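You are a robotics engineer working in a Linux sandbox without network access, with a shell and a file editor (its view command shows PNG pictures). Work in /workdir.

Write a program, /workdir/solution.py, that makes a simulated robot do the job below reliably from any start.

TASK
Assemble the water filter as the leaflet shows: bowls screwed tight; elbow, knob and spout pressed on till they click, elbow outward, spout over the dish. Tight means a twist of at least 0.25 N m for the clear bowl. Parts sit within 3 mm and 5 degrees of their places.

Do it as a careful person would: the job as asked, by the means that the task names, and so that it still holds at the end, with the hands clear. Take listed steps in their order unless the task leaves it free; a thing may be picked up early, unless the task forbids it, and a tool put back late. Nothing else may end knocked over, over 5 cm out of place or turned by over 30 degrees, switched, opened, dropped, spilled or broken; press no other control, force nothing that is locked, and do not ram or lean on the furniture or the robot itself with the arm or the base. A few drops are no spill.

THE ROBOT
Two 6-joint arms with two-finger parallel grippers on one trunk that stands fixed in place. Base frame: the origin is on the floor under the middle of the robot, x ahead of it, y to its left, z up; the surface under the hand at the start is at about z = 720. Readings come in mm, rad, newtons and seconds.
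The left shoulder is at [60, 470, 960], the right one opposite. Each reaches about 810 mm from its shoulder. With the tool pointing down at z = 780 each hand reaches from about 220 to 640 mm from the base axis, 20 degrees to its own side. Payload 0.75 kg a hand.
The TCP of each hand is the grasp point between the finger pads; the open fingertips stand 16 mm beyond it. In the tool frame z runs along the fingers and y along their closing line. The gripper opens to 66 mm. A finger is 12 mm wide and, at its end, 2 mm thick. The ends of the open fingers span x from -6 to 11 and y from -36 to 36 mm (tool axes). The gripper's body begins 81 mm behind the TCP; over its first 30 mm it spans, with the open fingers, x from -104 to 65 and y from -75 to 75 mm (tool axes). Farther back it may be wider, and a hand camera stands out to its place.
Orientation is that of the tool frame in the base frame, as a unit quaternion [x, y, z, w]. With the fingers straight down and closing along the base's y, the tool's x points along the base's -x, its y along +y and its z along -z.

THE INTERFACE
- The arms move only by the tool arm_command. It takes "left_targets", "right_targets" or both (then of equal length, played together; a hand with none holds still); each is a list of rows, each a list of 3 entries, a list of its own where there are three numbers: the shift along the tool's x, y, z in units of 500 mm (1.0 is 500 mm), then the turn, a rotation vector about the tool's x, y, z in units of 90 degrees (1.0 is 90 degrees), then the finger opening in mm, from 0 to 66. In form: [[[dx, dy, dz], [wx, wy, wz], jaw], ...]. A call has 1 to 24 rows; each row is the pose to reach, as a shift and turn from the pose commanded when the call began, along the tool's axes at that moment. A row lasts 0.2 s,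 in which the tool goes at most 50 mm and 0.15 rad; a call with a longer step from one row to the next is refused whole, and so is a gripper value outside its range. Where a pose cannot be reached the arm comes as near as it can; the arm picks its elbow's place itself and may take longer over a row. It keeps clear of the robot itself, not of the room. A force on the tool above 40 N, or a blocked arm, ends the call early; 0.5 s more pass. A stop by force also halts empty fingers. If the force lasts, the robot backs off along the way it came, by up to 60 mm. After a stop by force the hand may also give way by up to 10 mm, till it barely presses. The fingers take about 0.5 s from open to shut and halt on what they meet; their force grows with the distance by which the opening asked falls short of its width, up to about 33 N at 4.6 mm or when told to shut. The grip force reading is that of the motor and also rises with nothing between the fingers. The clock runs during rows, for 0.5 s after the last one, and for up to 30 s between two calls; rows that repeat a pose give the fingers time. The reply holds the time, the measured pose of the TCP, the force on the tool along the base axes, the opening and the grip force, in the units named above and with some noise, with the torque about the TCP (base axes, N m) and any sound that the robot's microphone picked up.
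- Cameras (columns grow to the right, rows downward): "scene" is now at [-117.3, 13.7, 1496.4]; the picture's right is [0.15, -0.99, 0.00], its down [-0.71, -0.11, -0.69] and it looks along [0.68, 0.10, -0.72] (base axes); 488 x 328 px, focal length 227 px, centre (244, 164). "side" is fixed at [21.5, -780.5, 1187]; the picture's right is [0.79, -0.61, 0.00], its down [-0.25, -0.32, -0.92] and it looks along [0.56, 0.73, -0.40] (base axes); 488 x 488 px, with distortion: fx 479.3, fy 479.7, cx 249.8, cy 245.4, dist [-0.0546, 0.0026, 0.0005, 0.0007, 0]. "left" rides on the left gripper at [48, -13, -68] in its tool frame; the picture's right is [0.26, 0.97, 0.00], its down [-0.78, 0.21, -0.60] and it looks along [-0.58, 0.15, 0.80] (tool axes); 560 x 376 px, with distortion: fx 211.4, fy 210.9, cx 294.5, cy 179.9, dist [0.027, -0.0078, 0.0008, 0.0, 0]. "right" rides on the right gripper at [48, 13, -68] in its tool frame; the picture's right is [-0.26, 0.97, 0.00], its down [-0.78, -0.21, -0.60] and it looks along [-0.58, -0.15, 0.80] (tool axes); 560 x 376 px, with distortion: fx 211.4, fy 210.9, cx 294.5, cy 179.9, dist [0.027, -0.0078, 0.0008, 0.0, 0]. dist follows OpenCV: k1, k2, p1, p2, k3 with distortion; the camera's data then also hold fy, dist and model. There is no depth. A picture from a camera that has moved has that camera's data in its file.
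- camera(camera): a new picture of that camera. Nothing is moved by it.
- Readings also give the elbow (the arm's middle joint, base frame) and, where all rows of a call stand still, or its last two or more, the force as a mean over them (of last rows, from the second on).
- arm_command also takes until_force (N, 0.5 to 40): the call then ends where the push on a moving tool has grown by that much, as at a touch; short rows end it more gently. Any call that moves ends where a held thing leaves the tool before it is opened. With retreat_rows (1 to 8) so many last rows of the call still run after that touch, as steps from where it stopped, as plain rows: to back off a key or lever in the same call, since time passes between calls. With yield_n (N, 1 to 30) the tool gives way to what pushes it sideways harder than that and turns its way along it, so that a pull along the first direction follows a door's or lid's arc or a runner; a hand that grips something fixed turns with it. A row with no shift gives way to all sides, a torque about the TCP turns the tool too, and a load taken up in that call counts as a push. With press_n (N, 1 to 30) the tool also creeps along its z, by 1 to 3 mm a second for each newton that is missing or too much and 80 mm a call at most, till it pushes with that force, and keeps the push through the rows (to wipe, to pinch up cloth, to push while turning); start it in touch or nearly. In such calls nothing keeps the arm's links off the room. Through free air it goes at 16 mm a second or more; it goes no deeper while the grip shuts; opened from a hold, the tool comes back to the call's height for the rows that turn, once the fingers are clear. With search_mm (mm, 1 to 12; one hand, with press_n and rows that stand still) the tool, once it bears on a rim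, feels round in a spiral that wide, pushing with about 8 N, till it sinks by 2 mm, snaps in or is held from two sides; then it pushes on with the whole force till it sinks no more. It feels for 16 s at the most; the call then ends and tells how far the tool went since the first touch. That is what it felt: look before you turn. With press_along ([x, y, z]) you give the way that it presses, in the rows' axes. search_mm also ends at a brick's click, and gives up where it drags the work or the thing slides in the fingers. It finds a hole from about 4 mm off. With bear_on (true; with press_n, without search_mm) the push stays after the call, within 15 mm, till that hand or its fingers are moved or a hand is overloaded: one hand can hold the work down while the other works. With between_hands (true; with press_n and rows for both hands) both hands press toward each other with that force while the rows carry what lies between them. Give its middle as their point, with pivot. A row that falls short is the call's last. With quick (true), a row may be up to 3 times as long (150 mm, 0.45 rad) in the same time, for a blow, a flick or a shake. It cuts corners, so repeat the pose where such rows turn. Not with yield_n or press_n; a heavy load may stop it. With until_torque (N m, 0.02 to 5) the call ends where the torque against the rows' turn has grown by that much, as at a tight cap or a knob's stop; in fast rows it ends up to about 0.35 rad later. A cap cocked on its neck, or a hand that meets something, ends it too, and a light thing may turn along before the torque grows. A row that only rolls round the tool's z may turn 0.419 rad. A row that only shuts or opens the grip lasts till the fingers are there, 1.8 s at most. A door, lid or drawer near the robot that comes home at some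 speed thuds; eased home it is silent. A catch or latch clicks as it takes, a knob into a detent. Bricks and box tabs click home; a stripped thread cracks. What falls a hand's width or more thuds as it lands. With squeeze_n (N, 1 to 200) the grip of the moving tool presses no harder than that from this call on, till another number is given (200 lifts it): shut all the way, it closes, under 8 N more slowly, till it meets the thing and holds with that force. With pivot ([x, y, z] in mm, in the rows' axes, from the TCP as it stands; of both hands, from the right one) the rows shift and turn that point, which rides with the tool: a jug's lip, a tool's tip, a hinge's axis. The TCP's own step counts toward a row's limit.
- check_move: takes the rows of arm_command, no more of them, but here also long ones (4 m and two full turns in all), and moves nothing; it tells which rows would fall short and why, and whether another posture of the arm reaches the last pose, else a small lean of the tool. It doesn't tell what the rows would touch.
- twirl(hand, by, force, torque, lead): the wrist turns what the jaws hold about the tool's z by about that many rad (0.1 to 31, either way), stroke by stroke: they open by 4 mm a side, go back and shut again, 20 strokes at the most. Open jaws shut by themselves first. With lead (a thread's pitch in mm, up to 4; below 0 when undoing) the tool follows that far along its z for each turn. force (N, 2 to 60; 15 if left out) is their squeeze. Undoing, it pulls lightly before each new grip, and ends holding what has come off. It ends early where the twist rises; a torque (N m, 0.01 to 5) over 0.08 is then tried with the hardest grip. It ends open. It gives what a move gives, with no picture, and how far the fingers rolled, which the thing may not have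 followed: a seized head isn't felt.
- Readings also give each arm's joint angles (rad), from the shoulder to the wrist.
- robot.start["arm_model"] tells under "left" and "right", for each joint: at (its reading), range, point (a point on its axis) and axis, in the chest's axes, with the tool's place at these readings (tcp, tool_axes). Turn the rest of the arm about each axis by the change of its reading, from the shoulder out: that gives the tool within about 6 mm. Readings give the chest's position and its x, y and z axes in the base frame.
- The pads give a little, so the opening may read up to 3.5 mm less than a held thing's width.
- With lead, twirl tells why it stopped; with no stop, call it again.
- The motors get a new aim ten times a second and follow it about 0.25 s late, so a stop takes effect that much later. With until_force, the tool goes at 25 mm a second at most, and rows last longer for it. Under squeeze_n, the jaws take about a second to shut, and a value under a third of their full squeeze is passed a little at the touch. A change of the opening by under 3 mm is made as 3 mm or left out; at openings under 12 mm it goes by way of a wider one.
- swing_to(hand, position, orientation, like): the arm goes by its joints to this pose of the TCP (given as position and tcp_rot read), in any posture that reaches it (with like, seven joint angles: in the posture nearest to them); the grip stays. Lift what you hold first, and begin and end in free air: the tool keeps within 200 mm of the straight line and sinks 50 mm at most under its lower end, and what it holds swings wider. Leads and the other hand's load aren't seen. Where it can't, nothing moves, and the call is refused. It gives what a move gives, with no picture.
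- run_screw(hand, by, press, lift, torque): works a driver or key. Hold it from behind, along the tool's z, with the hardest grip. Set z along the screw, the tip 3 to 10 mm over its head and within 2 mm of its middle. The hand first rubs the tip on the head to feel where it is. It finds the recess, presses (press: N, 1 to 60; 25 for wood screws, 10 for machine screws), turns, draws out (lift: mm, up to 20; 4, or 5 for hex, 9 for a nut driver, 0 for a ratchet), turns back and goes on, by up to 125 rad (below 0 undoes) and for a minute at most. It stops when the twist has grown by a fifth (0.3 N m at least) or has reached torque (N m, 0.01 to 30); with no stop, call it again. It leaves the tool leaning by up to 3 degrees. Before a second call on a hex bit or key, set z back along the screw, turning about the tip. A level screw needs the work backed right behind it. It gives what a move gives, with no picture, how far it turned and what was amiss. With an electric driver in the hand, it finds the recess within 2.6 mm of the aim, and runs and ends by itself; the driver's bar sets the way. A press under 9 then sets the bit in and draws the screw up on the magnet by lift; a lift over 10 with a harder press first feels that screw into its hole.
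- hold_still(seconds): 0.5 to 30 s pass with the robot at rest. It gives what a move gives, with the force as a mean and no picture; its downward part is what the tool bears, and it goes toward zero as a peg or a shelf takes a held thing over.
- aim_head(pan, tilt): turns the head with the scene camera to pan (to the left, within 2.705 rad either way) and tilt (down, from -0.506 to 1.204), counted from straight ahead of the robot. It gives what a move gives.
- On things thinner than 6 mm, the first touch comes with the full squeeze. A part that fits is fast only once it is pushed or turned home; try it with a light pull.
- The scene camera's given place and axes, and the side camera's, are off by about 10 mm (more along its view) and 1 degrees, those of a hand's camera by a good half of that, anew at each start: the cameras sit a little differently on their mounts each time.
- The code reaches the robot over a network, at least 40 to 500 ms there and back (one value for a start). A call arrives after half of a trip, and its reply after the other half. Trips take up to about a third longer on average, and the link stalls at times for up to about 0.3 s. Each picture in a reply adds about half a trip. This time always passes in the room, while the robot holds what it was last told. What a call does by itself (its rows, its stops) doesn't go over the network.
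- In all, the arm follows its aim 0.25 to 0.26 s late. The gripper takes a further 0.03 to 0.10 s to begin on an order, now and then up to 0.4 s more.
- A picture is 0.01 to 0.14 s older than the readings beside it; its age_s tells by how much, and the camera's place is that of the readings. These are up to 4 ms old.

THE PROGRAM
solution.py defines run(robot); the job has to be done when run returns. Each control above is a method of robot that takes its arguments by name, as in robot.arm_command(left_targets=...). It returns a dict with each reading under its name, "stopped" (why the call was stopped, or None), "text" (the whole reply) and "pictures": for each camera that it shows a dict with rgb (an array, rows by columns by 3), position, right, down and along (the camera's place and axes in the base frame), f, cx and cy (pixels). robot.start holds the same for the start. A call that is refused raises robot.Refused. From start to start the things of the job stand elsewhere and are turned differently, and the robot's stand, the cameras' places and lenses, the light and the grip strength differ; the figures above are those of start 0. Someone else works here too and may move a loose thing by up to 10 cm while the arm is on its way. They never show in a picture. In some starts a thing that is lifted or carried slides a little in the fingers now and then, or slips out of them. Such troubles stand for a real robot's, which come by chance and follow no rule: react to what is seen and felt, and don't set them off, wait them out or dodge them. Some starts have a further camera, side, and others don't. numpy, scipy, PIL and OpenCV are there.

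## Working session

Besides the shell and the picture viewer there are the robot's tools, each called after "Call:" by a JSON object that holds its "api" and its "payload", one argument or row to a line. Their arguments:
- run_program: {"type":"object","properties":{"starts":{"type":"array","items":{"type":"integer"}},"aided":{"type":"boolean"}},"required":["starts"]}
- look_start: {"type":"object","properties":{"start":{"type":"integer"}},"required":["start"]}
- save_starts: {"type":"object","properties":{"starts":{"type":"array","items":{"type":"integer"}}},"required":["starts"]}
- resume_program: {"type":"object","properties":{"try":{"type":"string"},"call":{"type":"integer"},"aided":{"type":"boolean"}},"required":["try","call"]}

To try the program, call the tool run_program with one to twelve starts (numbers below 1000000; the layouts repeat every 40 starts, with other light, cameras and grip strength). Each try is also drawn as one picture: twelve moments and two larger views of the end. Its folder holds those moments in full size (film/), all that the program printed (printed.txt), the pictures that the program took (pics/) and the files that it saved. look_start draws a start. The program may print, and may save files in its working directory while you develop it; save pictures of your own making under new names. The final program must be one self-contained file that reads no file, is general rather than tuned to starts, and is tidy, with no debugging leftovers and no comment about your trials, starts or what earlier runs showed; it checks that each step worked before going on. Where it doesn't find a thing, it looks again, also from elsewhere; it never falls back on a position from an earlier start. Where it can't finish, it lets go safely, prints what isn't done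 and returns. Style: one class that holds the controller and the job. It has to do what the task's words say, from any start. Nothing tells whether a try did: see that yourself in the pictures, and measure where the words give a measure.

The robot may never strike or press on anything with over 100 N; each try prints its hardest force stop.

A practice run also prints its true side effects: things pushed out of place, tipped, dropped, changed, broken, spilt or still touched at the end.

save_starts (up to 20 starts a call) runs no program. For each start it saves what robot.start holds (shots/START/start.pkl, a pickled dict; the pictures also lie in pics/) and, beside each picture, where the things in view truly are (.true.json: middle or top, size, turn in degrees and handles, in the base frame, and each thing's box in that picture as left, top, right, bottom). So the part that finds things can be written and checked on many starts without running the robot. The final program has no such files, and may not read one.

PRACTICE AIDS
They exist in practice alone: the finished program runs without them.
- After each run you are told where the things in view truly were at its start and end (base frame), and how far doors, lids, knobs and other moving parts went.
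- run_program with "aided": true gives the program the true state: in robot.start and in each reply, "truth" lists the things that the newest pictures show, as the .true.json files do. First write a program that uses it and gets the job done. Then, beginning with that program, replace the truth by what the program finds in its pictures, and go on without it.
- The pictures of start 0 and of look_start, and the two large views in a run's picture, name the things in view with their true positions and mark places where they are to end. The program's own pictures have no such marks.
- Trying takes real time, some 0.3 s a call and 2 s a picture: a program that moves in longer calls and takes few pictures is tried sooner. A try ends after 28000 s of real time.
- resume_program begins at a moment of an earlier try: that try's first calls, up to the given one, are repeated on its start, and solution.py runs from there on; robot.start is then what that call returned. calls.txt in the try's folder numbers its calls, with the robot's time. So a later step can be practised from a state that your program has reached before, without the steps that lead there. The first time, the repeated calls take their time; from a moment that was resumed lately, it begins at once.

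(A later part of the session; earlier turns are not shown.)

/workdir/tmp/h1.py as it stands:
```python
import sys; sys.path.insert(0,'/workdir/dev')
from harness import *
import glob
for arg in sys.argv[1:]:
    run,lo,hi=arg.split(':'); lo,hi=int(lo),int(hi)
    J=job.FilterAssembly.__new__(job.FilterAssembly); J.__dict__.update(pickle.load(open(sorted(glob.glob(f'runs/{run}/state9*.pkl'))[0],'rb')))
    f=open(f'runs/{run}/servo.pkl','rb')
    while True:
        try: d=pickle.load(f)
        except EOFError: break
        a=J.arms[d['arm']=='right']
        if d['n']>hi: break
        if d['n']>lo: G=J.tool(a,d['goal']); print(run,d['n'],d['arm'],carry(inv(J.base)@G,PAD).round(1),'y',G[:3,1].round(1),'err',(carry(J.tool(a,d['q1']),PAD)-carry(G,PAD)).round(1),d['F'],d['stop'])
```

```bash
cd /workdir && cat dev/src/g_handle.py; cat dev/harness.py; cat tmp/lg.sh; cat dev/zoom.py
```

```text
    # ------------------------------------------------------------ taking and putting

    def screens(self, thing):
        """The shapes that may hide a thing, or the base, from a camera."""
        near = [(other.kind.form, other.pose) for other in self.things
                if other is not thing and other.pose is not None and other.name != 'ring']
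        return near + ([(BASE.form, self.base)] if thing else [])

    def refit(self, views, thing, guess, mm=10, degrees=10, reaches=(14, 8, 5, 3, 2)):
        """Fits a resting thing, which is free to slide and turn on the table and hardly else."""
        tilt = dict(spout=6, elbow=5).get(thing.name, 1.5)
        known = belief((mm, mm, tilt), (tilt, tilt, degrees), inv(guess) @ shift(guess[:3, 3]))
        return fit(views, thing.kind.form, guess, known, reaches, self.screens(thing))

    def take(self, move):
        """Looks at a thing from ever closer, grips it and lifts it clear."""
        arm, thing, hold = move.arm, move.thing, move.grip
        arm.jaw = opening_for(move.width)
        self.travel(arm, self.solve(arm, thing.pose @ hold @ shift(-STAND_OFF * Z)))
        for back in (25, 0):
            view = self.look(arm)
            result = self.refit([view], thing, thing.pose, *((10, 10) if back else (3, 4, (6, 3, 2))))
            self.note('close', thing.name, result.share, result.count, untwist(inv(thing.pose) @ result.pose) * [1, 1, 1, 57, 57, 57], view=view, fits=[result])
            if result.share < 0.4:
                raise Trouble(f'the {thing.name} is not where it was')
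            thing.pose = result.pose
            if back:
                self.glide(arm, thing.pose @ hold @ shift(-back * Z))
        self.arrive(arm, thing.pose @ hold, 8 * Z, self.tool(arm)[:3, 2], 0.9)
        self.set_jaw(arm, 0, squeeze_n=200)
        pose = inv(self.tool(arm)) @ thing.pose
        pose[1, 3] -= carry(pose @ hold, PAD)[1]
        arm.load = NS(thing=thing, pose=pose, width=move.width, origin=self.tool(arm))
        self.note('gripped', self.reading(arm, 'width'), self.reading(arm, 'grasp_force'))
        self.glide(arm, shift(self.lift_for(thing) * Z) @ self.tool(arm))
        self.check_load(arm)

    def holds_load(self, arm):
        return arm.load is not None and max(arm.load.width - 7, 1.5) < self.reading(arm, 'width') < arm.load.width + 4

    def check_load(self, arm):
        """Sees how the load sits between the pads, where it may have slid or swung."""
        load, view = arm.load, self.look(arm)
        if not self.holds_load(arm):
            raise Trouble(f'the {load.thing.name} is not in the hand')
        guess, pads = view.tool @ load.pose, inv(load.pose) @ shift(PAD)
        known = belief((3, 0.4, 3), (4 if load.thing.name == 'spout' else 1.5, 5, 1.5), pads)
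        result = max((fit([view], load.thing.kind.form, guess, known, reaches) for reaches in ((4, 3, 2), (16, 9, 5, 3, 2))),
                     key=lambda result: result.count)
        self.note('held', load.thing.name, result.share, result.count, untwist(inv(guess) @ result.pose) * [1, 1, 1, 57, 57, 57],
                  self.reading(arm, 'width'), view=view, fits=[result])
        if result.share > 0.35:
            load.pose = inv(view.tool) @ result.pose
        load.thing.pose = view.tool @ load.pose
        return view

    def track_base(self, view):
        """Follows the base, which slides under a light push, and all that sits on it. Returns its pose as the view has it."""
        result = fit([view], BASE.form, self.base, belief((4, 4, 2), (0.4, 0.4, 0.8)), (10, 6, 3, 2), self.screens(None))
        self.note('base', result.share, result.count, untwist(inv(self.base) @ result.pose) * [1, 1, 1, 57, 57, 57], view=view, fits=[result])
        seen = result.pose if result.share > 0.4 else self.base
        self.base = shift([*seen[:2, 3], TABLE]) @ spin(2, untwist(seen)[5])
        for thing in self.things:
            if thing.seat is not None:
                thing.pose = self.base @ thing.seat
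        return seen

    def hover(self, move):
        """Brings the load over where it is to go, and returns the tool pose that would put it there."""
        arm, kind = move.arm, move.thing.kind
        place = self.base @ move.seat if move.stopover is None else move.stopover
        place = frame(place[:3, 3], place[:3, 2], (move.put @ arm.load.pose if kind.symmetric else place)[:3, 0])
        seat, above = inv(self.base) @ place, shift((kind.rise if move.on_base else LIFT) * Z)
        self.travel(arm, self.solve(arm, above @ place @ inv(arm.load.pose)))
        view = self.check_load(arm)
        goal = (self.track_base(view) @ seat if move.on_base else place) @ inv(arm.load.pose)
        self.glide(arm, above @ goal)
        return goal

    def release(self, arm):
        """Lets go and backs off."""
        load, arm.load = arm.load, None
        load.thing.pose = self.tool(arm) @ load.pose
        self.set_jaw(arm, opening_for(load.width))
        self.glide(arm, self.tool(arm) @ shift(-STAND_OFF * Z))
        self.swing(arm, self.joints(arm))

    def set_down(self, arm, goal):
        """Lowers the load till it bears, and lets go."""
        self.arrive(arm, shift(8 * Z) @ goal, arm.load.pose[:3, 3], -Z, 2)
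        self.press(arm, 2, 6)
        self.release(arm)

    def lower_in(self, move):
        """Lowers the load into its seat or onto its peg, feeling round for it if it stops on the rim."""
        arm, kind = move.arm, move.thing.kind
        for _ in range(3):
            goal = self.hover(move)
            self.arrive(arm, shift((kind.mouth + 7) * Z) @ goal, arm.load.pose[:3, 3], -Z)
            for options in ({}, dict(search_mm=4)):
                self.press(arm, 4, 6, **options)
                height = (self.tool(arm) @ arm.load.pose - goal @ arm.load.pose)[2, 3]
                self.note('lowered', move.thing.name, untwist(inv(goal @ arm.load.pose) @ self.tool(arm) @ arm.load.pose) * [1, 1, 1, 57, 57, 57], self.reading(arm, 'wrist_force'), self.reply['stopped'])
                if not self.holds_load(arm):
                    raise Trouble(f'the {move.thing.name} is not in the hand')
                if height < kind.drop + max(kind.mouth / 2, 4):
                    return
            self.glide(arm, shift(kind.rise * Z) @ goal, 8)
            self.swing(arm, self.joints(arm))
        raise Trouble(f'the {move.thing.name} does not go into its seat')

    # ------------------------------------------------------------ the joints of the filter

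    def hook_ring(self, move):
        """Hooks the ring's far side over the neck, draws it snug, levels it and lets it fall."""
        arm, goal = move.arm, self.hover(move)
        centre = (goal @ arm.load.pose)[:3, 3]
        held = unit((carry(goal, PAD) - centre) * [1, 1, 0])
        far = frame(centre - 25 * held, Z, held)
        stages = [far @ shift([-slack, 0, NECK_TOP - DECK + height]) @ spin(1, -np.radians(tilt)) @ inv(far) @ goal
                  for tilt, height, slack in ((10, 5, 2.5), (10, -3, 2.5), (10, -3, -5), (5.5, -3, -5))]
        self.arrive(arm, stages[0], arm.load.pose[:3, 3], -Z)
        for stage in stages[1:]:
            self.glide(arm, stage, 3)
        arm.load = None
        self.set_jaw(arm, 16)
        self.glide(arm, shift(LIFT * Z) @ self.tool(arm))

    def screw(self, bowl):
        """Runs a bowl down its thread, stroke by stroke. The grip is so light that it slips at the thread's end."""
        arm, stroke = self.stroke_for(bowl)
        arm.jaw, turned = 66.0, 0.0
        self.travel(arm, self.solve(arm, shift(35 * Z) @ self.base @ bowl.seat @ stroke[0]))
        sinking = shift(np.outer(np.linspace(0, 1 + PITCH * len(stroke) / 36, len(stroke)), -Z))
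        while turned < 5:
            seat = self.track_base(self.look(arm)) @ bowl.seat
            self.glide(arm, seat @ stroke[0], 8)
            self.settle(arm, seat @ stroke[0], 8 * Z, Z, 1.2)
            self.set_jaw(arm, 0, squeeze_n=12)
            stopped = self.follow(arm, self.solve(arm, seat @ sinking @ stroke)[1:], until_torque=0.14)
            count = norm(untwist(inv(seat @ stroke) @ self.tool(arm))[:, 3:]).argmin()
            turned += count / 36
            self.note('stroke', turned, self.twist_felt(arm), self.reading(arm, 'wrist_force'), self.reading(arm, 'width'), stopped)
            tight = (stopped or self.twist_felt(arm) > 0.2) and self.tighten(arm)
            self.set_jaw(arm, 66)
            if tight:
                break
            self.follow(arm, self.solve(arm, seat @ stroke[count::-1]))
        self.glide(arm, shift(LIFT * Z) @ self.tool(arm))
        self.swing(arm, self.joints(arm))
        if not tight:
            raise Trouble('the bowl does not take its thread')
        return arm

    def tighten(self, arm):
        """Rolls the wrist on in small steps with the full grip. Tells whether the twist rose far enough."""
        self.set_jaw(arm, 0, squeeze_n=200)
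        for _ in range(16):
            step = np.clip(0.8 * GIVE[5] * (TIGHT + 0.08 - self.twist_felt(arm)), 0.004, 0.012)
            self.send(arm, np.tile(arm.aim + [0, 0, 0, 0, 0, step], (3, 1)))
            self.note('tighten', self.twist_felt(arm), self.joints(arm)[5] * 57, self.reply['stopped'])
            if self.twist_felt(arm) > TIGHT:
                return True
        return False

    def inspect(self, arm, thing, seat):
        """Sees how a thing lies at its seat. Tells whether it sits right, after a second look if it seems not to."""
        views, form = [self.look(arm)], thing.kind.form
        seat = self.track_base(views[0]) @ seat
        starts = [seat] + [seat @ shift(8 * Z) @ spin(2, turn) @ spin(0, 0.32) @ spin(2, -turn) for turn in AROUND[::4] if thing.name == 'ring']
        for _ in range(2):
            result = max((fit(views, form, start, belief(3, 6), (6, 4, 3, 2), self.screens(thing)) for start in starts), key=lambda result: result.count)
            error = untwist(inv(seat) @ result.pose)
            self.note('inspect', thing.name, result.share, result.count, error * [1, 1, 1, 57, 57, 57], view=views[0], fits=[result])
            thing.pose = result.pose
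            if result.share > 0.4 and result.count > 20 and norm(error[:3]) < 2.5 and norm(error[3:5]) < np.radians(3.5):
                return True
            if len(views) == 1:
                views = self.views_of(seat[:3, 3], 3, away=(130, 190))
                seat = self.track_base(views[0]) @ inv(self.base) @ seat
        if result.share < 0.4:
            raise Trouble(f'the {thing.name} is not at its seat')
        return False

    # ------------------------------------------------------------ the job

    def carry_out(self, move):
        """Makes one move of a thing. Tells whether that has put it fast in its seat."""
        arm, thing = move.arm, move.thing
        self.note('move', thing.name, arm.name, move.cost, move.leg, np.degrees(angle((thing.pose @ move.grip)[:3, 2], -Z)), np.degrees(angle(move.put[:3, 2], -Z)), move.width, move.stopover is None)
        self.take(move)
        if not move.on_base:
            self.set_down(arm, self.hover(move))
            return False
        if thing.name == 'ring':
            self.hook_ring(move)
            return self.inspect(arm, thing, move.seat)
        self.lower_in(move)
        clicked = thing.name in PRESS_FITS and move.stopover is None and self.push_till_click(arm, arm.load.pose[:3, 3])
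        self.release(arm)
        if thing.name in PRESS_FITS:
            self.inspect(arm, thing, move.seat if move.stopover is None else inv(self.base) @ move.stopover)
            return clicked
        if thing.name == 'bowl':
            thing.seat = move.seat
            arm = self.screw(thing)
        return self.inspect(arm, thing, move.seat) or thing.name == 'bowl'

    def recover(self, move):
        """Frees the hand after a mishap and finds the thing again."""
        arm = move.arm
        if self.holds_load(arm):
            self.travel(arm, self.solve(arm, shift(LIFT * Z) @ arm.load.origin))
            self.set_down(arm, arm.load.origin)
        else:
            arm.load = None
            self.glide(arm, shift(LIFT * Z) @ self.tool(arm))
        move.thing.seat = None
        self.seek(move.thing)

    def loose(self, name):
        return [thing for thing in self.named(name) if thing.seat is None]

    def fit_part(self, name, seat):
        """One step of the leaflet: puts a part of this name in this seat."""
        for _ in range(10):
            move = min((self.plan(thing, seat) for thing in self.loose(name)), key=lambda move: move.cost)
            if not np.isfinite(move.cost):
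                raise Trouble(f'no hand can bring the {name} to its seat')
            try:
                if self.carry_out(move):
                    move.thing.seat, move.thing.pose = seat, self.base @ seat
                    self.note('done', name)
                    return
            except Trouble as trouble:
                self.note('trouble', trouble, self.reply['stopped'], loud=True)
                self.recover(move)
        raise Trouble(f'the {name} would not go on')

    def prepare(self):
        views = self.calibrate()
        self.things = [NS(name=name, kind=KINDS[name], pose=None, seat=None) for name in [*KINDS] + 2 * ['ring', 'bowl']]
        self.survey(self.things, views)
        self.unseen = []

    def assemble(self):
        self.prepare()
        for name, seat in STEPS:
            self.fit_part(name, seat)
        for arm in self.arms:
            self.travel(arm, arm.home)
import pickle,time,os,sys,copy,traceback
from show import *
import job
class Counted:
    def __init__(s,robot,n=0): s.r=robot; s.n=n; s.start=robot.start; s.Refused=robot.Refused; s.truth=robot.start.get('truth'); s.log=[]; s.pic=None; s.wait=0
    def __getattr__(s,name):
        f=getattr(s.r,name)
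        def call(**kw):
            t=time.time(); r=f(**kw); s.n+=1; s.wait+=time.time()-t
            if r.get('truth'): s.truth=r['truth']
            if name=='camera': s.pic=r['pictures'][kw['camera']]
            else:
                o={k:(len(v) if k.endswith('targets') else np.round(v,2).tolist() if isinstance(v,(list,float)) else v) for k,v in kw.items()}
                with open('calls_dev.txt','a') as g: g.write(f"#{s.n} {name} {o} :: {r['text']}\n".replace('\n',' | ')+'\n')
            return r
        return call
def fmt(w):
    if isinstance(w,(float,np.floating)): return f'{w:.2f}'
    if isinstance(w,np.ndarray): return '['+' '.join(f'{x:.1f}' if abs(x)>=3 else f'{x:.2f}' for x in w.ravel())+']'
    return str(w)
class Dev(job.FilterAssembly):
    def __init__(s,robot,resume=None):
        s.t0=time.time()
        if not resume: super().__init__(Counted(robot))
        else:
            s.robot=Counted(robot)
            st=pickle.load(open(f'/workdir/runs/{resume[0]}/state{resume[1]}.pkl','rb')); s.__dict__.update(st); s.robot.n=resume[1]
    def note(s,*words,view=None,fits=(),loud=False):
        if view is not None and hasattr(view,'arm'):
            with open('notes.pkl','ab') as f: pickle.dump(dict(n=s.robot.n,words=words,arm=view.arm.name,mount=view.arm.mount,pose=view.pose,tool=view.tool,width=view.width,table=s.tables[view.arm.name],fit=fits[0].pose if fits else None,base=s.base,things=[(t.name,t.pose) for t in s.things],truth=view.truth,png=cv2.imencode('.png',view.raw['rgb'])[1],cam={k:v for k,v in view.raw.items() if k!='rgb'}),f)
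        line=f'#{s.robot.n} '+' '.join(fmt(w) for w in words)
        with open('log.txt','a') as f: f.write(line+'\n')
        if loud: print(line)
        if view is not None:
            os.makedirs('ov',exist_ok=True); im=draw(view,fits,2)
            cv2.imwrite(f"ov/{s.robot.n:04d}_{words[0].split()[0]}.jpg",(im[::-1,::-1] if hasattr(view,'arm') else im)[...,::-1],[1,92])
    def follow(s,arm,path,*a,**k):
        q0,aim0,tr0=s.joints(arm),arm.aim.copy(),arm.trend.copy(); r=super().follow(arm,path,*a,**k)
        with open('servo.pkl','ab') as f: pickle.dump(dict(n=s.robot.n,arm=arm.name,q0=q0,goal=path[-1],q1=s.joints(arm),aim0=aim0,aim1=arm.aim,tr0=tr0,tr1=arm.trend,k=k,stop=r,adrift=arm.adrift,F=s.reading(arm,'wrist_force')),f)
        return r
    def look(s,c):
        v=super().look(c); v.raw=s.robot.pic; v.truth=s.robot.truth; return v
    def say(s,*w,**k): s.note(*w,loud=True,**k)
    def checkpoint(s,tag=''):
        pickle.dump({k:v for k,v in s.__dict__.items() if k not in('robot','t0','reply') and not callable(v)}|dict(reply={k:v for k,v in s.reply.items() if k!='pictures'}),open(f'state{s.robot.n}.pkl','wb')); s.note('checkpoint',tag)
    def keep(s,view,tag=''):
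        "save a view for offline work"
        d=NS(picture=view.raw,table=s.tables[view.arm.name if hasattr(view,'arm') else 'scene'],pose=view.pose,tag=tag,n=s.robot.n,truth=view.truth,base=s.base,
             **(dict(arm=view.arm.name,mount=view.arm.mount,q=view.q,width=view.width) if hasattr(view,'arm') else {}))
        with open('views.pkl','ab') as f: pickle.dump(d,f)
    def true(s,name):
        return [t for t in s.robot.start['truth'] if name in t['name']]
    def done(s): print(f'calls {s.robot.n} real {time.time()-s.t0:.0f}s cpu {time.process_time():.0f}s sim {s.reply["clock"]}')
def load_views(run):
    out=[]
    with open(f'/workdir/runs/{run}/views.pkl','rb') as f:
        while True:
            try: d=pickle.load(f)
            except EOFError: return out
            V=make_view(d.picture,d.table); V.__dict__.update({k:v for k,v in d.__dict__.items() if k!='picture'}); V.raw=d.picture['rgb']
            if hasattr(d,'mount'): mask_fingers(V,d.mount,d.width)
            out.append(V)
NAMEMAP={'red seal ring':'ring','sediment candle':'sediment','carbon candle':'carbon','ceramic candle':'ceramic','drip dish':'dish','drip grid':'grid','clear bowl':'bowl','blue inlet elbow':'elbow','green knob':'knob','chrome spout':'spout'}
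def resume(robot,run,n):
    J=Dev(robot,(run,n)); J.reply=robot.start
    for t in J.things: t.kind=KINDS[t.name]
    return J
def state(J,a,tag=''):
    r=J.reply; J.say(tag,'tcp',J.tool(a)[:3,3]-J.base[:3,3],*(['load',untwist(inv(J.base@a.load.thing.seat)@J.tool(a)@a.load.pose)*[1,1,1,57,57,57]] if a.load else []),'F',J.reading(a,'wrist_force'),'M',J.reading(a,'moment'),'w',J.reading(a,'width'),J.reading(a,'grasp_force'),
        ' | '.join(l for l in r['text'].split('\n') if not l.startswith(('left','right','chest','head','clock','stops so'))))
def rel(J,names):
    "truth of the things in the newest picture, relative to the base's origin"
    b=[t for t in J.robot.truth if 'base' in t['name']]
    if not b: return 'no base'
    b=b[0]; B=shift([*b['centre'][:2],720])@spin(2,np.radians(b['yaw']+90))
    return f"base {b['centre'][:2]} {b['yaw']} "+' '.join(f"{t['name'].split()[-1]}{carry(inv(B),np.array(t['centre'])).round().astype(int).tolist()} y{t['yaw']:.0f} t{t['tilt']}" for t in J.robot.truth if any(n in t['name'] for n in names) and norm(carry(inv(B),np.array(t['centre']))[:1])<45 and abs(carry(inv(B),np.array(t['centre']))[1])<230)
def guarded(f):
    def run(robot):
        try: f(robot)
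        except Exception as e:
            tb=traceback.extract_tb(e.__traceback__); print('EXC',repr(e)[:200],' < '.join(f'{t.name}:{t.lineno}' for t in tb[::-1][:6]))
    return run

def whole(J,first=0,last=99):
    if not J.things: J.prepare(); J.checkpoint('surveyed')
    for k,(name,seat) in list(enumerate(STEPS))[first:last]:
        J.fit_part(name,seat); J.note('truth',rel(J,[name])); J.checkpoint(f'step {k+1}')
    for a in J.arms: J.travel(a,a.home)
    J.done()
#!/bin/bash
# lg.sh RUN from to [grep -v pattern]
awk -v a=$2 -v b=$3 '{n=substr($1,2)+0; if(n>=a&&n<=b)print}' /workdir/runs/$1/log.txt | grep -vE "${4:-checkpoint|settled}" | cut -c1-${5:-140}
"""zoom.py run:sel ... -> tmp/s.png crops around the fitted thing (from notes.pkl)"""
import sys,re; sys.path.insert(0,'/workdir/dev')
from harness import *
def notes(run):
    f=open(f'/workdir/runs/{run}/notes.pkl','rb')
    try:
        while True: yield NS(**pickle.load(f))
    except EOFError: pass
def view_of(d):
    V=make_view(d.cam|dict(rgb=cv2.imdecode(d.png,1)),d.table); V.pose,V.tool,V.width=d.pose,d.tool,d.width; mask_fingers(V,d.mount,d.width); return V
if __name__=='__main__':
    I,L=[],[]; size=int(sys.argv[1]); sc=float(sys.argv[2]); cols=int(sys.argv[3])
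    for arg in sys.argv[4:]:
        run,sel=arg.split(':')
        for d in notes(run):
            tag=f'{d.n} {d.words[0]} {d.words[1] if isinstance(d.words[1],str) else ""}'
            if re.search(sel,tag):
                V=view_of(d); K=KINDS.get(d.words[1],BASE) if isinstance(d.words[1],str) else BASE
                c=project(V,carry(inv(V.pose)@d.fit,K.middle)); c=np.clip(c,0,[560,376])
                I.append(draw(V,[(K.form,d.fit)],3,(c[0]-size/2,c[1]-size/2,size,min(size,376)))[::-1,::-1].copy()); L.append(run[4:].replace('start','')+' '+tag)
    sheet(I[:30],'/workdir/tmp/s.png',cols=cols,scale=sc,rot=False,labels=L[:30])
```

```bash
cd /workdir && ls runs | tail -8; bash tmp/lg.sh 029_start139 290 420; echo; bash tmp/lg.sh 029_start80 270 360
```

```text
027_start67
028_start62
029_start101
029_start111
029_start118
029_start139
029_start80
029_start84
#292 base 0.97 56 [-0.11 -0.44 0.46 -0.13 -0.12 -0.08]
#295 stroke 1.44 0.04 [2.10 -0.90 8.3] [50.8] None
#298 base 1.00 59 [0.36 0.20 0.47 -0.13 -0.08 0.01]
#301 stroke 1.81 0.06 [-2.60 1.50 8.3] [51.8] None
#304 base 1.00 59 [-0.20 -0.07 0.60 -0.14 -0.11 0.01]
#307 stroke 2.17 0.08 [0.40 -0.50 6.5] [50.8] None
#310 base 1.00 61 [-0.06 0.10 0.50 -0.14 -0.10 0.04]
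#313 stroke 2.53 0.06 [-0.30 0.00 4.5] [50.8] None
#316 base 1.00 59 [-0.10 0.01 0.42 -0.16 -0.13 -0.00]
#319 stroke 2.89 0.09 [1.00 -0.50 7.1] [51.8] None
#322 base 1.00 69 [-0.39 0.58 0.37 -0.15 -0.08 0.06]
#326 stroke 3.03 -0.20 [-1.40 -0.60 1.20] [51.3] stopped in row 11 (left hand): the torque grew by the amount asked; the commanded pose is n
#328 tighten 0.04 -17.45 None
#329 tighten 0.42 -17.45 None
#330 tighten 0.34 -17.34 None
#331 tighten 0.37 -17.23 None
#332 tighten 0.64 -17.05 None
#336 base 0.89 104 [-0.55 -0.08 0.16 0.02 -0.04 -0.19]
#336 inspect bowl 0.37 59 [-0.19 -0.02 -0.76 0.23 -1.82 0.00]
#343 base 0.98 63 [-0.06 0.14 0.45 0.07 -0.01 0.06]
#343 inspect bowl 0.43 212 [-0.62 0.68 0.23 -0.08 -2.08 -0.02]
#343 done bowl
#343 truth base [371.0, 56.0] -90.0 bowl[0, 134, 81] y-94 t0
#343 move bowl left 3.05 3.05 54.52 45.00 52 True
#345 close bowl 0.57 128 [1.30 -1.50 -0.25 -0.60 -1.29 -0.03]
#347 close bowl 0.45 102 [-0.27 -0.21 -0.20 -0.23 -0.03 -0.00]
#355 gripped [48.9] [33.0]
#357 held bowl 0.50 107 [1.31 0.47 0.55 0.28 -0.96 0.05] [48.9]
#360 held bowl 0.53 111 [-0.07 -0.09 0.46 -0.31 0.41 0.07] [48.9]
#360 base 0.96 134 [-0.26 -0.39 0.50 0.09 0.01 0.03]
#369 lowered bowl [-4.1 3.6 30.0 0.24 2.40 0.27] [5.5 -1.60 7.6] None
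#369 trouble the bowl is not in the hand None

#271 base 1.00 66 [1.17 -0.42 0.56 0.03 -0.00 -0.14]
#279 stroke 0.36 0.10 [4.1 -3.3 3.6] [51.7] None
#282 base 0.98 51 [-1.07 0.21 0.22 -0.05 -0.03 0.26]
#285 stroke 0.72 0.09 [-0.10 -1.00 0.10] [51.3] None
#288 base 0.98 57 [-1.80 0.29 0.40 -0.04 -0.05 0.49]
#291 stroke 1.08 0.08 [3.1 -2.90 0.40] [50.3] None
#294 base 1.00 53 [-0.31 0.09 0.28 -0.05 -0.03 0.17]
#297 stroke 1.44 0.08 [1.80 -2.20 -0.60] [52.0] None
#300 base 0.98 51 [-0.47 0.10 0.12 -0.04 -0.03 0.08]
#303 stroke 1.81 0.12 [3.9 -2.10 -1.80] [50.7] None
#306 base 0.98 53 [-0.68 0.14 0.29 -0.04 -0.01 0.21]
#309 stroke 2.17 0.12 [-0.50 0.20 0.70] [50.3] None
#312 base 0.98 51 [-1.36 0.66 0.32 -0.05 -0.04 0.32]
#315 stroke 2.53 0.08 [0.70 -1.70 0.30] [51.3] None
#318 base 1.00 54 [-0.03 0.20 0.37 -0.05 -0.01 0.04]
#321 stroke 2.89 0.07 [1.60 -2.30 -2.60] [51.3] None
#324 base 1.00 54 [-0.49 0.43 0.16 -0.03 -0.00 0.16]
#327 stroke 3.00 -0.39 [2.90 -2.20 0.70] [50.3] stopped in row 10 (left hand): the torque grew by the amount asked; the commanded pose is no
#329 tighten 0.07 -8.16 None
#330 tighten 0.22 -8.03 None
#331 tighten 0.46 -7.93 None
#335 base 0.97 96 [-0.96 -0.27 0.69 -0.02 -0.03 -0.03]
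#335 inspect bowl 0.32 51 [0.11 -0.13 -0.62 -0.69 -1.92 -0.00]
#342 base 0.96 72 [-0.07 0.53 0.29 0.11 -0.02 0.06]
#342 inspect bowl 0.33 157 [0.39 0.60 0.37 -0.05 -4.4 -0.04]
#342 trouble the bowl is not at its seat None
```

```bash
cd /workdir && grep -E '^#(35[5-9]|36[0-9]|37[0-2]) ' runs/029_start139/calls_dev.txt | sed -E 's/right_[a-z_ ]+: [^|]*\|//g; s/chest[^|]*\|//g; s/left_(elbow|joint angles|tcp_rot)[^|]*\|//g; s/head pan[^|]*\|//' | cut -c1-420; python3 tmp/h1.py 029_start139:355:372; python3 dev/zoom.py 300 1.3 4 '029_start139:^(347|357|360)' 
```

```text
#355 arm_command {'left_targets': 1, 'squeeze_n': 200} :: clock: 610.1 | left_position: [222.7, 438.6, 768.1] |  left_wrist_force: [-0.3, 0.3, 0.3] | left_mean force: [0.36, 0.22, 0.81] | left_moment: [0.06, 0.05, 0.03] | left_width: 48.9 | left_grasp_force: 33.0 |            left joints allow a turn about the tool's z of: [0.349, -2.269] |    
#356 arm_command {'left_targets': 5} :: clock: 611.7 | left_position: [233.7, 435.8, 806.1] |  left_wrist_force: [0.1, -0.1, -2.8] | left_moment: [0.08, -0.04, -0.04] | left_width: 48.9 | left_grasp_force: 33.2 |           left joints allow a turn about the tool's z of: [0.698, -5.236] |    
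#358 arm_command {'left_targets': 24} :: clock: 617.7 | left_position: [421.1, 365.2, 1029.0] |  left_wrist_force: [-0.2, 0.8, -2.2] | left_moment: [-0.01, 0.1, -0.03] | left_width: 48.9 | left_grasp_force: 33.3 |           left joints allow a turn about the tool's z of: [1.222, -4.712] |    
#359 arm_command {'left_targets': 9} :: clock: 620.1 | left_position: [403.7, 190.0, 1034.6] |  left_wrist_force: [0.6, 0.4, 1.4] | left_moment: [0.02, 0.06, 0.02] | left_width: 48.9 | left_grasp_force: 32.4 |           left joints allow a turn about the tool's z of: [1.571, -4.363] |    
#361 arm_command {'left_targets': 12} :: clock: 623.3 | left_position: [338.9, 132.3, 913.9] |  left_wrist_force: [-4.2, 5.3, 7.2] | left_moment: [0.43, 0.05, 0.15] | left_width: 48.3 | left_grasp_force: 31.6 |           left joints allow a turn about the tool's z of: [1.745, -4.189] |    
#362 arm_command {'left_targets': 12} :: clock: 625.7 | left_position: [349.6, 120.8, 865.9] |  left_wrist_force: [-1.0, 1.5, -0.7] | left_moment: [-0.06, -0.03, -0.05] | left_width: 0.0 | left_grasp_force: 26.0 |           left joints allow a turn about the tool's z of: [1.92, -4.014] |    stopped in row 7 (left hand): the held thing left the tool; the commanded pose is now the measured one | 
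#363 arm_command {'left_targets': 3} :: clock: 626.9 | left_position: [355.0, 107.4, 853.7] |  left_wrist_force: [-0.6, 2.5, 7.5] | left_moment: [0.07, -0.07, 0.04] | left_width: 0.0 | left_grasp_force: 25.8 |           left joints allow a turn about the tool's z of: [1.92, -4.014] |    
#364 arm_command {'left_targets': 1} :: clock: 627.7 | left_position: [357.6, 103.9, 851.2] |  left_wrist_force: [0.0, 2.7, 15.3] | left_moment: [0.07, -0.06, 0.13] | left_width: 0.0 | left_grasp_force: 25.4 |           left joints allow a turn about the tool's z of: [1.92, -4.014] |    
#365 arm_command {'left_targets': 1} :: clock: 628.5 | left_position: [358.5, 103.4, 851.0] |  left_wrist_force: [-1.6, 5.8, 24.4] | left_moment: [0.08, -0.2, 0.04] | left_width: 0.0 | left_grasp_force: 25.8 |           left joints allow a turn about the tool's z of: [1.92, -4.014] |    
#366 arm_command {'left_targets': 1} :: clock: 629.3 | left_position: [358.9, 103.2, 851.1] |  left_wrist_force: [-0.3, 6.8, 30.7] | left_moment: [0.13, -0.28, 0.02] | left_width: 0.0 | left_grasp_force: 26.0 |           left joints allow a turn about the tool's z of: [1.92, -4.189] |    
#367 arm_command {'left_targets': 1} :: clock: 630.1 | left_position: [358.9, 103.1, 851.1] |  left_wrist_force: [-1.0, 7.2, 32.2] | left_moment: [0.0, -0.18, -0.06] | left_width: 0.0 | left_grasp_force: 24.9 |   left hand out of reach, approached as far as the arm can: row 1 (row 1: the arm would meet the robot's body; short by 5.0 mm and 0.0 rad) |         left joints allow a turn about the tool's z of: [1.92, -4.0
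#368 arm_command {'left_targets': 1} :: clock: 630.9 | left_position: [358.9, 103.0, 851.1] |  left_wrist_force: [-0.7, 8.3, 34.4] | left_moment: [0.0, -0.26, -0.07] | left_width: 0.0 | left_grasp_force: 25.5 |   left hand out of reach, approached as far as the arm can: row 1 (row 1: the arm would meet the robot's body; short by 9.0 mm and 0.017 rad) |         left joints allow a turn about the tool's z of: [0.0, -4.
#369 arm_command {'left_targets': 6, 'press_n': 4, 'press_along': [-0.7, -0.01, 0.71]} :: clock: 632.7 | left_position: [352.4, 107.6, 852.3] |  left_wrist_force: [5.5, -1.6, 7.6] | left_mean force: [4.3, 1.11, 16.24] | left_moment: [-0.12, -0.15, -0.08] | left_width: 0.0 | left_grasp_force: 26.4 |            left joints allow a turn about the tool's z of: [1.745, -4.189] |    
#370 arm_command {'left_targets': 5} :: clock: 634.3 | left_position: [341.6, 105.2, 883.8] |  left_wrist_force: [0.8, -1.3, -1.7] | left_moment: [-0.01, 0.01, 0.02] | left_width: 0.0 | left_grasp_force: 26.0 |           left joints allow a turn about the tool's z of: [1.745, -4.189] |    
029_start139 356 left [-159.8  383.9   76.2] y [ 0.9 -0.  -0.5] err [10.9 -3.3 -2.1] [ 0.1 -0.1 -2.8] None
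029_start139 359 left [-14.2  48.2 202.4] y [ 0.3 -1.  -0. ] err [ 50.6  87.1 110.9] [0.6 0.4 1.4] None
029_start139 361 left [-14.9  47.5 202.4] y [ 0.3 -1.  -0. ] err [-13.6  28.4 -10.8] [-4.2  5.3  7.2] None
029_start139 362 left [-14.9  47.5 119.9] y [ 0.3 -1.  -0. ] err [-3.1 16.5 22.9] [-1.   1.5 -0.7] stopped in row 7 (left hand): the held thing left the tool; the commanded pose is now the measured one
029_start139 363 left [-16.   50.8 120. ] y [ 0.3 -1.  -0. ] err [ 3.2 -0.5 10.7] [-0.6  2.5  7.5] None
029_start139 364 left [-14.8  48.2 118.6] y [ 0.3 -1.  -0. ] err [ 4.7 -1.5  9.6] [ 0.   2.7 15.3] None
029_start139 365 left [-14.1  47.7 118.3] y [ 0.3 -1.  -0. ] err [ 4.8 -1.5  9.6] [-1.6  5.8 24.4] None
029_start139 366 left [-13.4  47.7 118.4] y [ 0.3 -1.  -0. ] err [ 4.5 -1.5  9.6] [-0.3  6.8 30.7] None
029_start139 367 left [-13.7  47.1 118.3] y [ 0.3 -1.  -0. ] err [ 4.9 -1.   9.6] [-1.   7.2 32.2] None
029_start139 368 left [-13.8  47.1 118.3] y [ 0.3 -1.  -0. ] err [ 4.9 -1.1  9.6] [-0.7  8.3 34.4] None
029_start139 370 left [-15.3  51.  168.8] y [ 0.3 -1.  -0. ] err [-10.7  -1.7  -8.5] [ 0.8 -1.3 -1.7] None
```

View /workdir/tmp/s.png

```text
read_image /workdir/tmp/s.png failed: ret.returncode=1, ret.stderr=b'convert: the picture is 4680x1170 pixels; each side may be at most 4096\n'
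```

```bash
cd /workdir && grep -E '^#(35[89]|36[127]) ' runs/029_start139/calls_dev.txt | sed -E 's/right_[a-z_ ]+: [^|]*\|//g; s/chest[^|]*\|//g; s/head pan[^|]*\|//' | cut -c1-900; cat tmp/h2.py; python3 tmp/h2.py 029_start139:355:364; python3 dev/zoom.py 300 0.5 4 '029_start139:^(347|357|360)' 
```

```text
#358 arm_command {'left_targets': 24} :: clock: 617.7 | left_position: [421.1, 365.2, 1029.0] | left_tcp_rot: [0.908, 0.367, 0.191, -0.065] | left_wrist_force: [-0.2, 0.8, -2.2] | left_moment: [-0.01, 0.1, -0.03] | left_width: 48.9 | left_grasp_force: 33.3 | left_joint angles: [0.478, -0.052, 0.0, 1.792, -0.394, 1.267, -1.801] | left_elbow: [99.1, 450.0, 1262.9] |         left joints allow a turn about the tool's z of: [1.222, -4.712] |    
#359 arm_command {'left_targets': 9} :: clock: 620.1 | left_position: [403.7, 190.0, 1034.6] | left_tcp_rot: [0.898, 0.18, 0.402, -0.001] | left_wrist_force: [0.6, 0.4, 1.4] | left_moment: [0.02, 0.06, 0.02] | left_width: 48.9 | left_grasp_force: 32.4 | left_joint angles: [0.998, 0.072, 0.0, 1.787, -0.876, 1.107, -1.407] | left_elbow: [103.8, 402.1, 1254.8] |         left joints allow a turn about the tool's z of: [1.571, -4.363] |    
#361 arm_command {'left_targets': 12} :: clock: 623.3 | left_position: [338.9, 132.3, 913.9] | left_tcp_rot: [0.904, 0.128, 0.398, -0.083] | left_wrist_force: [-4.2, 5.3, 7.2] | left_moment: [0.43, 0.05, 0.15] | left_width: 48.3 | left_grasp_force: 31.6 | left_joint angles: [1.227, 0.374, 0.0, 1.799, -0.934, 1.183, -1.162] | left_elbow: [116.0, 315.0, 1217.2] |         left joints allow a turn about the tool's z of: [1.745, -4.189] |    
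#362 arm_command {'left_targets': 12} :: clock: 625.7 | left_position: [349.6, 120.8, 865.9] | left_tcp_rot: [0.913, 0.143, 0.376, -0.068] | left_wrist_force: [-1.0, 1.5, -0.7] | left_moment: [-0.06, -0.03, -0.05] | left_width: 0.0 | left_grasp_force: 26.0 | left_joint angles: [1.194, 0.487, 0.0, 1.77, -0.929, 1.079, -1.094] | left_elbow: [131.2, 291.0, 1196.9] |         left joints allow a turn about the tool's z of: [1.92, -4.014] |    stopped in row 7 (left hand): the held thing left the tool; the commanded pose is now the measured one | 
#367 arm_command {'left_targets': 1} :: clock: 630.1 | left_position: [358.9, 103.1, 851.1] | left_tcp_rot: [0.917, 0.144, 0.368, -0.054] | left_wrist_force: [-1.0, 7.2, 32.2] | left_moment: [0.0, -0.18, -0.06] | left_width: 0.0 | left_grasp_force: 24.9 | left_joint angles: [1.182, 0.552, 0.0, 1.702, -0.922, 1.044, -1.1] | left_elbow: [138.8, 278.1, 1184.1] | left hand out of reach, approached as far as the arm can: row 1 (row 1: the arm would meet the robot's body; short by 5.0 mm and 0.0 rad) |         left joints allow a turn about the tool's z of: [1.92, -4.014] |    
import sys; sys.path.insert(0,'/workdir/dev')
from harness import *
np.set_printoptions(precision=3)
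for arg in sys.argv[1:]:
    run,lo,hi=arg.split(':'); lo,hi=int(lo),int(hi)
    f=open(f'runs/{run}/servo.pkl','rb')
    while True:
        try: d=pickle.load(f)
        except EOFError: break
        if d['n']>hi: break
        if d['n']>lo: print(d['n'],'goal',d['goal'],'aim-goal',((d['aim1']-d['goal'])*1e3).round(),'q-goal',((d['q1']-d['goal'])*1e3).round(),d['tr1'].round(1))
356 goal [ 0.456  0.41   2.44  -0.57   1.192  2.271] aim-goal [-246.  212.  156. -300. -306.  144.] q-goal [  2.  39. -30. -43.  19.  42.] [-1. -1.  1.  1.  1. -1.]
359 goal [-1.188  0.41   1.645  0.823  1.177  1.294] aim-goal [ -5.  -6. -19.   4.  -3.  -5.] q-goal [ 190. -340.  144.   52.  -73.  112.] [-1.  1. -1.  1. -1. -1.]
361 goal [-1.193  0.413  1.644  0.832  1.183  1.287] aim-goal [-195.  330. -161.  -48.   70. -118.] q-goal [ -34.  -39.  155.  100.    1. -124.] [-1.  1. -1. -1.  1. -1.]
362 goal [-1.193  0.564  1.709  0.916  1.049  1.099] aim-goal [ -2. -77.  60.  11.  31.  -6.] q-goal [ -2. -77.  60.  11.  31.  -6.] [ 1.  1. -1. -1. -1. -1.]
363 goal [-1.194  0.555  1.73   0.929  1.043  1.081] aim-goal [ 0. -1.  0.  3. -0.  0.] q-goal [  1. -17.  -1.  15.  12.   3.] [ 1.   1.  -1.   0.1 -1.  -1. ]
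364 goal [-1.194  0.564  1.719  0.929  1.042  1.083] aim-goal [ -1.  16.   2. -16. -12.  -3.] q-goal [  3. -13.  -5.  17.   7.  -5.] [ 1.  1. -1. -1. -1. -1.]
```

View /workdir/tmp/s.png

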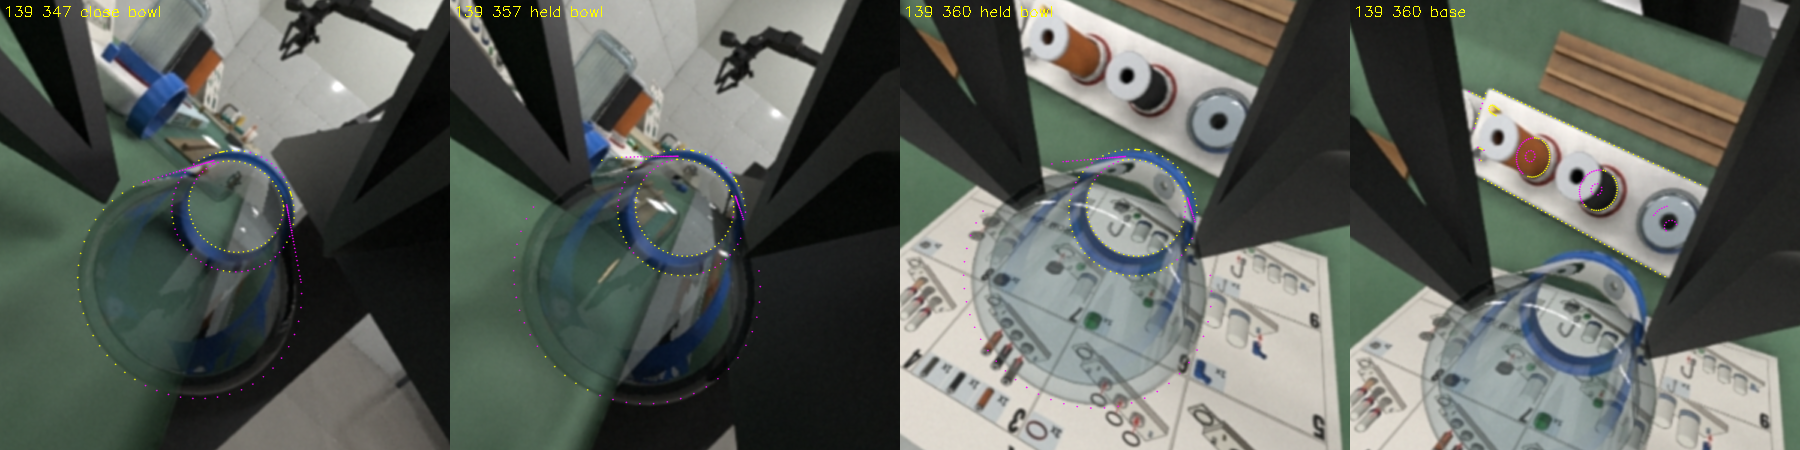

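```bash
cd /workdir && grep -E '^#(33[3-9]|34[0-9]|35[0-4]) ' runs/029_start139/calls_dev.txt | sed -E 's/right_[a-z_ ]+: [^|]*\|//g; s/chest[^|]*\|//g; s/head pan[^|]*\|//; s/left_(elbow|tcp_rot|moment|width|grasp_force|mean force)[^|]*\|//g; s/left joints allow[^|]*\|//; s/ +/ /g' | cut -c1-420; python3 tmp/h2.py 029_start139:333:356
```

```text
#333 arm_command {'left_targets': 1} :: clock: 581.0 | left_position: [370.5, 191.9, 842.7] | left_wrist_force: [-2.0, 1.1, 0.1] | left_joint angles: [0.717, 0.4, 0.0, 1.777, 0.03, 0.974, 0.283] | 
#334 arm_command {'left_targets': 5} :: clock: 582.5 | left_position: [373.2, 188.9, 889.5] | left_wrist_force: [-0.6, 0.7, -1.5] | left_joint angles: [0.719, 0.321, 0.0, 1.723, 0.031, 1.086, 0.278] | 
#335 swing_to {'hand': 'left', 'position': [376.45, 186.16, 899.32], 'orientation': [0.21, 0.98, -0.02, 0.01]} :: clock: 583.4 | left_position: [373.0, 189.1, 889.6] | left_wrist_force: [-0.3, -0.3, -0.6] | left_joint angles: [0.719, 0.321, 0.0, 1.723, 0.031, 1.087, 0.278] | 
#337 arm_command {'left_targets': 6} :: clock: 585.4 | left_position: [353.3, 216.7, 924.6] | left_wrist_force: [3.1, -3.3, -0.2] | left_joint angles: [0.675, 0.089, 0.0, 1.937, 0.087, 0.956, -0.133] | 
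#339 arm_command {'left_targets': 17} :: clock: 589.5 | left_position: [263.4, 211.5, 889.8] | left_wrist_force: [1.0, -2.5, -0.3] | left_joint angles: [1.243, -0.038, 0.0, 2.4, -0.965, 0.73, 1.74] | 
#341 arm_command {'left_targets': 24} :: clock: 595.1 | left_position: [292.6, 281.5, 893.5] | left_wrist_force: [2.4, -2.0, 0.2] | left_joint angles: [0.445, -0.244, 0.0, 2.58, 0.883, 0.468, -1.199] | 
#342 arm_command {'left_targets': 3} :: clock: 596.3 | left_position: [308.7, 291.3, 902.8] | left_wrist_force: [1.8, -1.5, 0.0] | left_joint angles: [0.374, -0.264, 0.0, 2.599, 1.066, 0.447, -1.484] | 
#344 arm_command {'left_targets': 13} :: clock: 600.9 | left_position: [236.6, 464.8, 788.9] | left_wrist_force: [-1.7, -0.8, 1.7] | left_joint angles: [-0.525, 0.525, 0.0, 2.33, 0.518, 1.213, -2.306] | 
#346 arm_command {'left_targets': 4} :: clock: 602.4 | left_position: [227.4, 444.0, 771.5] | left_wrist_force: [1.7, 1.0, 0.2] | left_joint angles: [-0.469, 0.559, 0.0, 2.393, 0.588, 1.103, -2.335] | 
#348 arm_command {'left_targets': 5} :: clock: 603.8 | left_position: [223.8, 440.2, 768.8] | left_wrist_force: [0.6, 1.2, 1.2] | left_joint angles: [-0.463, 0.567, 0.0, 2.409, 0.602, 1.082, -2.347] | left hand out of reach, approached as far as the arm can: row 3 (row 3: the arm would meet the robot's body; short by 10.0 mm and 0.0 rad) | 
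#349 arm_command {'left_targets': 1} :: clock: 604.6 | left_position: [223.6, 440.1, 768.8] | left_wrist_force: [0.9, 1.3, 1.6] | left_joint angles: [-0.463, 0.567, 0.0, 2.409, 0.602, 1.082, -2.347] | left hand out of reach, approached as far as the arm can: row 1 (row 1: the arm would meet the robot's body; short by 16.0 mm and 0.017 rad) | 
#350 arm_command {'left_targets': 1} :: clock: 605.4 | left_position: [223.5, 440.0, 768.8] | left_wrist_force: [0.8, 0.2, 2.0] | left_joint angles: [-0.463, 0.567, 0.0, 2.409, 0.602, 1.082, -2.347] | left hand out of reach, approached as far as the arm can: row 1 (row 1: the arm would meet the robot's body; short by 16.0 mm and 0.017 rad) | 
#351 arm_command {'left_targets': 1} :: clock: 606.2 | left_position: [223.3, 439.9, 768.8] | left_wrist_force: [1.4, 0.6, 0.2] | left_joint angles: [-0.463, 0.567, 0.0, 2.409, 0.602, 1.08, -2.347] | left hand out of reach, approached as far as the arm can: row 1 (row 1: the arm would meet the robot's body; short by 15.0 mm and 0.017 rad) | 
#352 arm_command {'left_targets': 1} :: clock: 607.0 | left_position: [223.3, 439.6, 768.7] | left_wrist_force: [-0.1, 1.7, 1.5] | left_joint angles: [-0.463, 0.567, 0.0, 2.41, 0.602, 1.08, -2.347] | left hand out of reach, approached as far as the arm can: row 1 (row 1: the arm would meet the robot's body; short by 15.0 mm and 0.035 rad) | 
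#353 arm_command {'left_targets': 1} :: clock: 607.8 | left_position: [223.1, 439.3, 768.5] | left_wrist_force: [0.3, 1.1, 0.9] | left_joint angles: [-0.461, 0.569, 0.0, 2.41, 0.602, 1.08, -2.347] | left hand out of reach, approached as far as the arm can: row 1 (row 1: the arm would meet the robot's body; short by 15.0 mm and 0.035 rad) | 
#354 arm_command {'left_targets': 1} :: clock: 608.6 | left_position: [223.0, 439.2, 768.4] | left_wrist_force: [0.1, 0.6, 0.9] | left_joint angles: [-0.461, 0.569, 0.0, 2.41, 0.604, 1.08, -2.347] | left hand out of reach, approached as far as the arm can: row 1 (row 1: the arm would meet the robot's body; short by 15.0 mm and 0.035 rad) | 
334 goal [-0.719  0.332  1.732 -0.029  1.085 -0.283] aim-goal [  0. -25. -16.   0.  -0.  18.] q-goal [  0. -11.  -9.  -1.  -0.   4.] [ 1.  -1.  -1.  -0.9  1.   0.8]
337 goal [-0.676  0.088  1.938 -0.088  0.956  0.136] aim-goal [  5. -24.  -0.  -3.  -3.   5.] q-goal [ 0.  0.  1. -0. -3. -5.] [ 1. -1.  1. -1. -1.  1.]
339 goal [-1.242 -0.037  2.399  0.973  0.732 -1.741] aim-goal [ -5. -18.   2.   3.  -3.  -5.] q-goal [-1. -1.  0. -7. -1.  0.] [-1. -1.  1.  1. -1. -1.]
342 goal [-0.375 -0.261  2.596 -1.066  0.444  1.476] aim-goal [  5. -14.   1.  -4.  -3.   6.] q-goal [ 3. -4.  3. -4.  5. 11.] [ 1. -1.  1. -1. -1.  1.]
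344 goal [ 0.523  0.525  2.326 -0.517  1.217  2.305] aim-goal [ 5. -2. -8. -3. -2.  5.] q-goal [ 1. -0.  6. -3. -5.  1.] [ 1.  1. -1. -1. -1.  1.]
346 goal [ 0.468  0.556  2.395 -0.588  1.103  2.333] aim-goal [-5. -1.  5. -3. -2.  5.] q-goal [ 3.  4. -2. -1. -1.  4.] [-1.  1.  1. -1. -1.  1.]
348 goal [ 0.429  0.597  2.433 -0.652  1.034  2.377] aim-goal [-7. -1. 10. -3. -2.  5.] q-goal [ 34. -31. -25.  51.  49. -30.] [-1.  1.  1. -1. -1.  1.]
349 goal [ 0.427  0.6    2.429 -0.644  1.038  2.367] aim-goal [-41.  30.  35. -54. -51.  35.] q-goal [ 35. -34. -20.  43.  44. -20.] [-1.  1.  1. -1. -1.  1.]
350 goal [ 0.427  0.6    2.429 -0.644  1.038  2.367] aim-goal [-76.  64.  57. -97. -95.  55.] q-goal [ 35. -34. -20.  42.  44. -20.] [-1.  1.  1. -1. -1.  1.]
351 goal [ 0.427  0.6    2.43  -0.644  1.038  2.367] aim-goal [-112.   99.   77. -139. -139.   75.] q-goal [ 35. -34. -19.  42.  43. -19.] [-1.  1.  1. -1. -1.  1.]
352 goal [ 0.427  0.6    2.43  -0.644  1.038  2.368] aim-goal [-147.  133.   97. -182. -182.   94.] q-goal [ 35. -34. -19.  41.  43. -20.] [-1.  1.  1. -1. -1.  1.]
353 goal [ 0.427  0.6    2.43  -0.645  1.038  2.368] aim-goal [-182.  167.  117. -223. -225.  114.] q-goal [ 35. -32. -19.  41.  43. -19.] [-1.  1.  1. -1. -1.  1.]
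354 goal [ 0.427  0.601  2.43  -0.645  1.038  2.368] aim-goal [-216.  199.  137. -263. -269.  134.] q-goal [ 34. -32. -19.  41.  43. -19.] [-1.  1.  1. -1. -1.  1.]
356 goal [ 0.456  0.41   2.44  -0.57   1.192  2.271] aim-goal [-246.  212.  156. -300. -306.  144.] q-goal [  2.  39. -30. -43.  19.  42.] [-1. -1.  1.  1.  1. -1.]
```

```bash
cd /workdir && grep -h "out of reach" runs/0*/calls_dev.txt | grep -oE "out of reach[^|]*" | sed -E 's/[0-9.]+/N/g' | sort | uniq -c | sort -rn | head; grep -c "out of reach" runs/029*/calls_dev.txt runs/024*/calls_dev.txt
```

```text
      9 out of reach, approached as far as the arm can: row N (row N: the arm would meet the robot's body; short by N mm and N rad) 
runs/029_start101/calls_dev.txt:0
runs/029_start111/calls_dev.txt:0
runs/029_start118/calls_dev.txt:0
runs/029_start139/calls_dev.txt:9
runs/029_start80/calls_dev.txt:0
runs/029_start84/calls_dev.txt:0
runs/024_start40/calls_dev.txt:0
runs/024_start43/calls_dev.txt:0
runs/024_start44/calls_dev.txt:0
runs/024_start49/calls_dev.txt:0
runs/024_start50/calls_dev.txt:0
runs/024_start55/calls_dev.txt:0
runs/024_start58/calls_dev.txt:0
runs/024_start59/calls_dev.txt:0
runs/024_start61/calls_dev.txt:0
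runs/024_start69/calls_dev.txt:0
runs/024_start71/calls_dev.txt:0
runs/024_start78/calls_dev.txt:0
```

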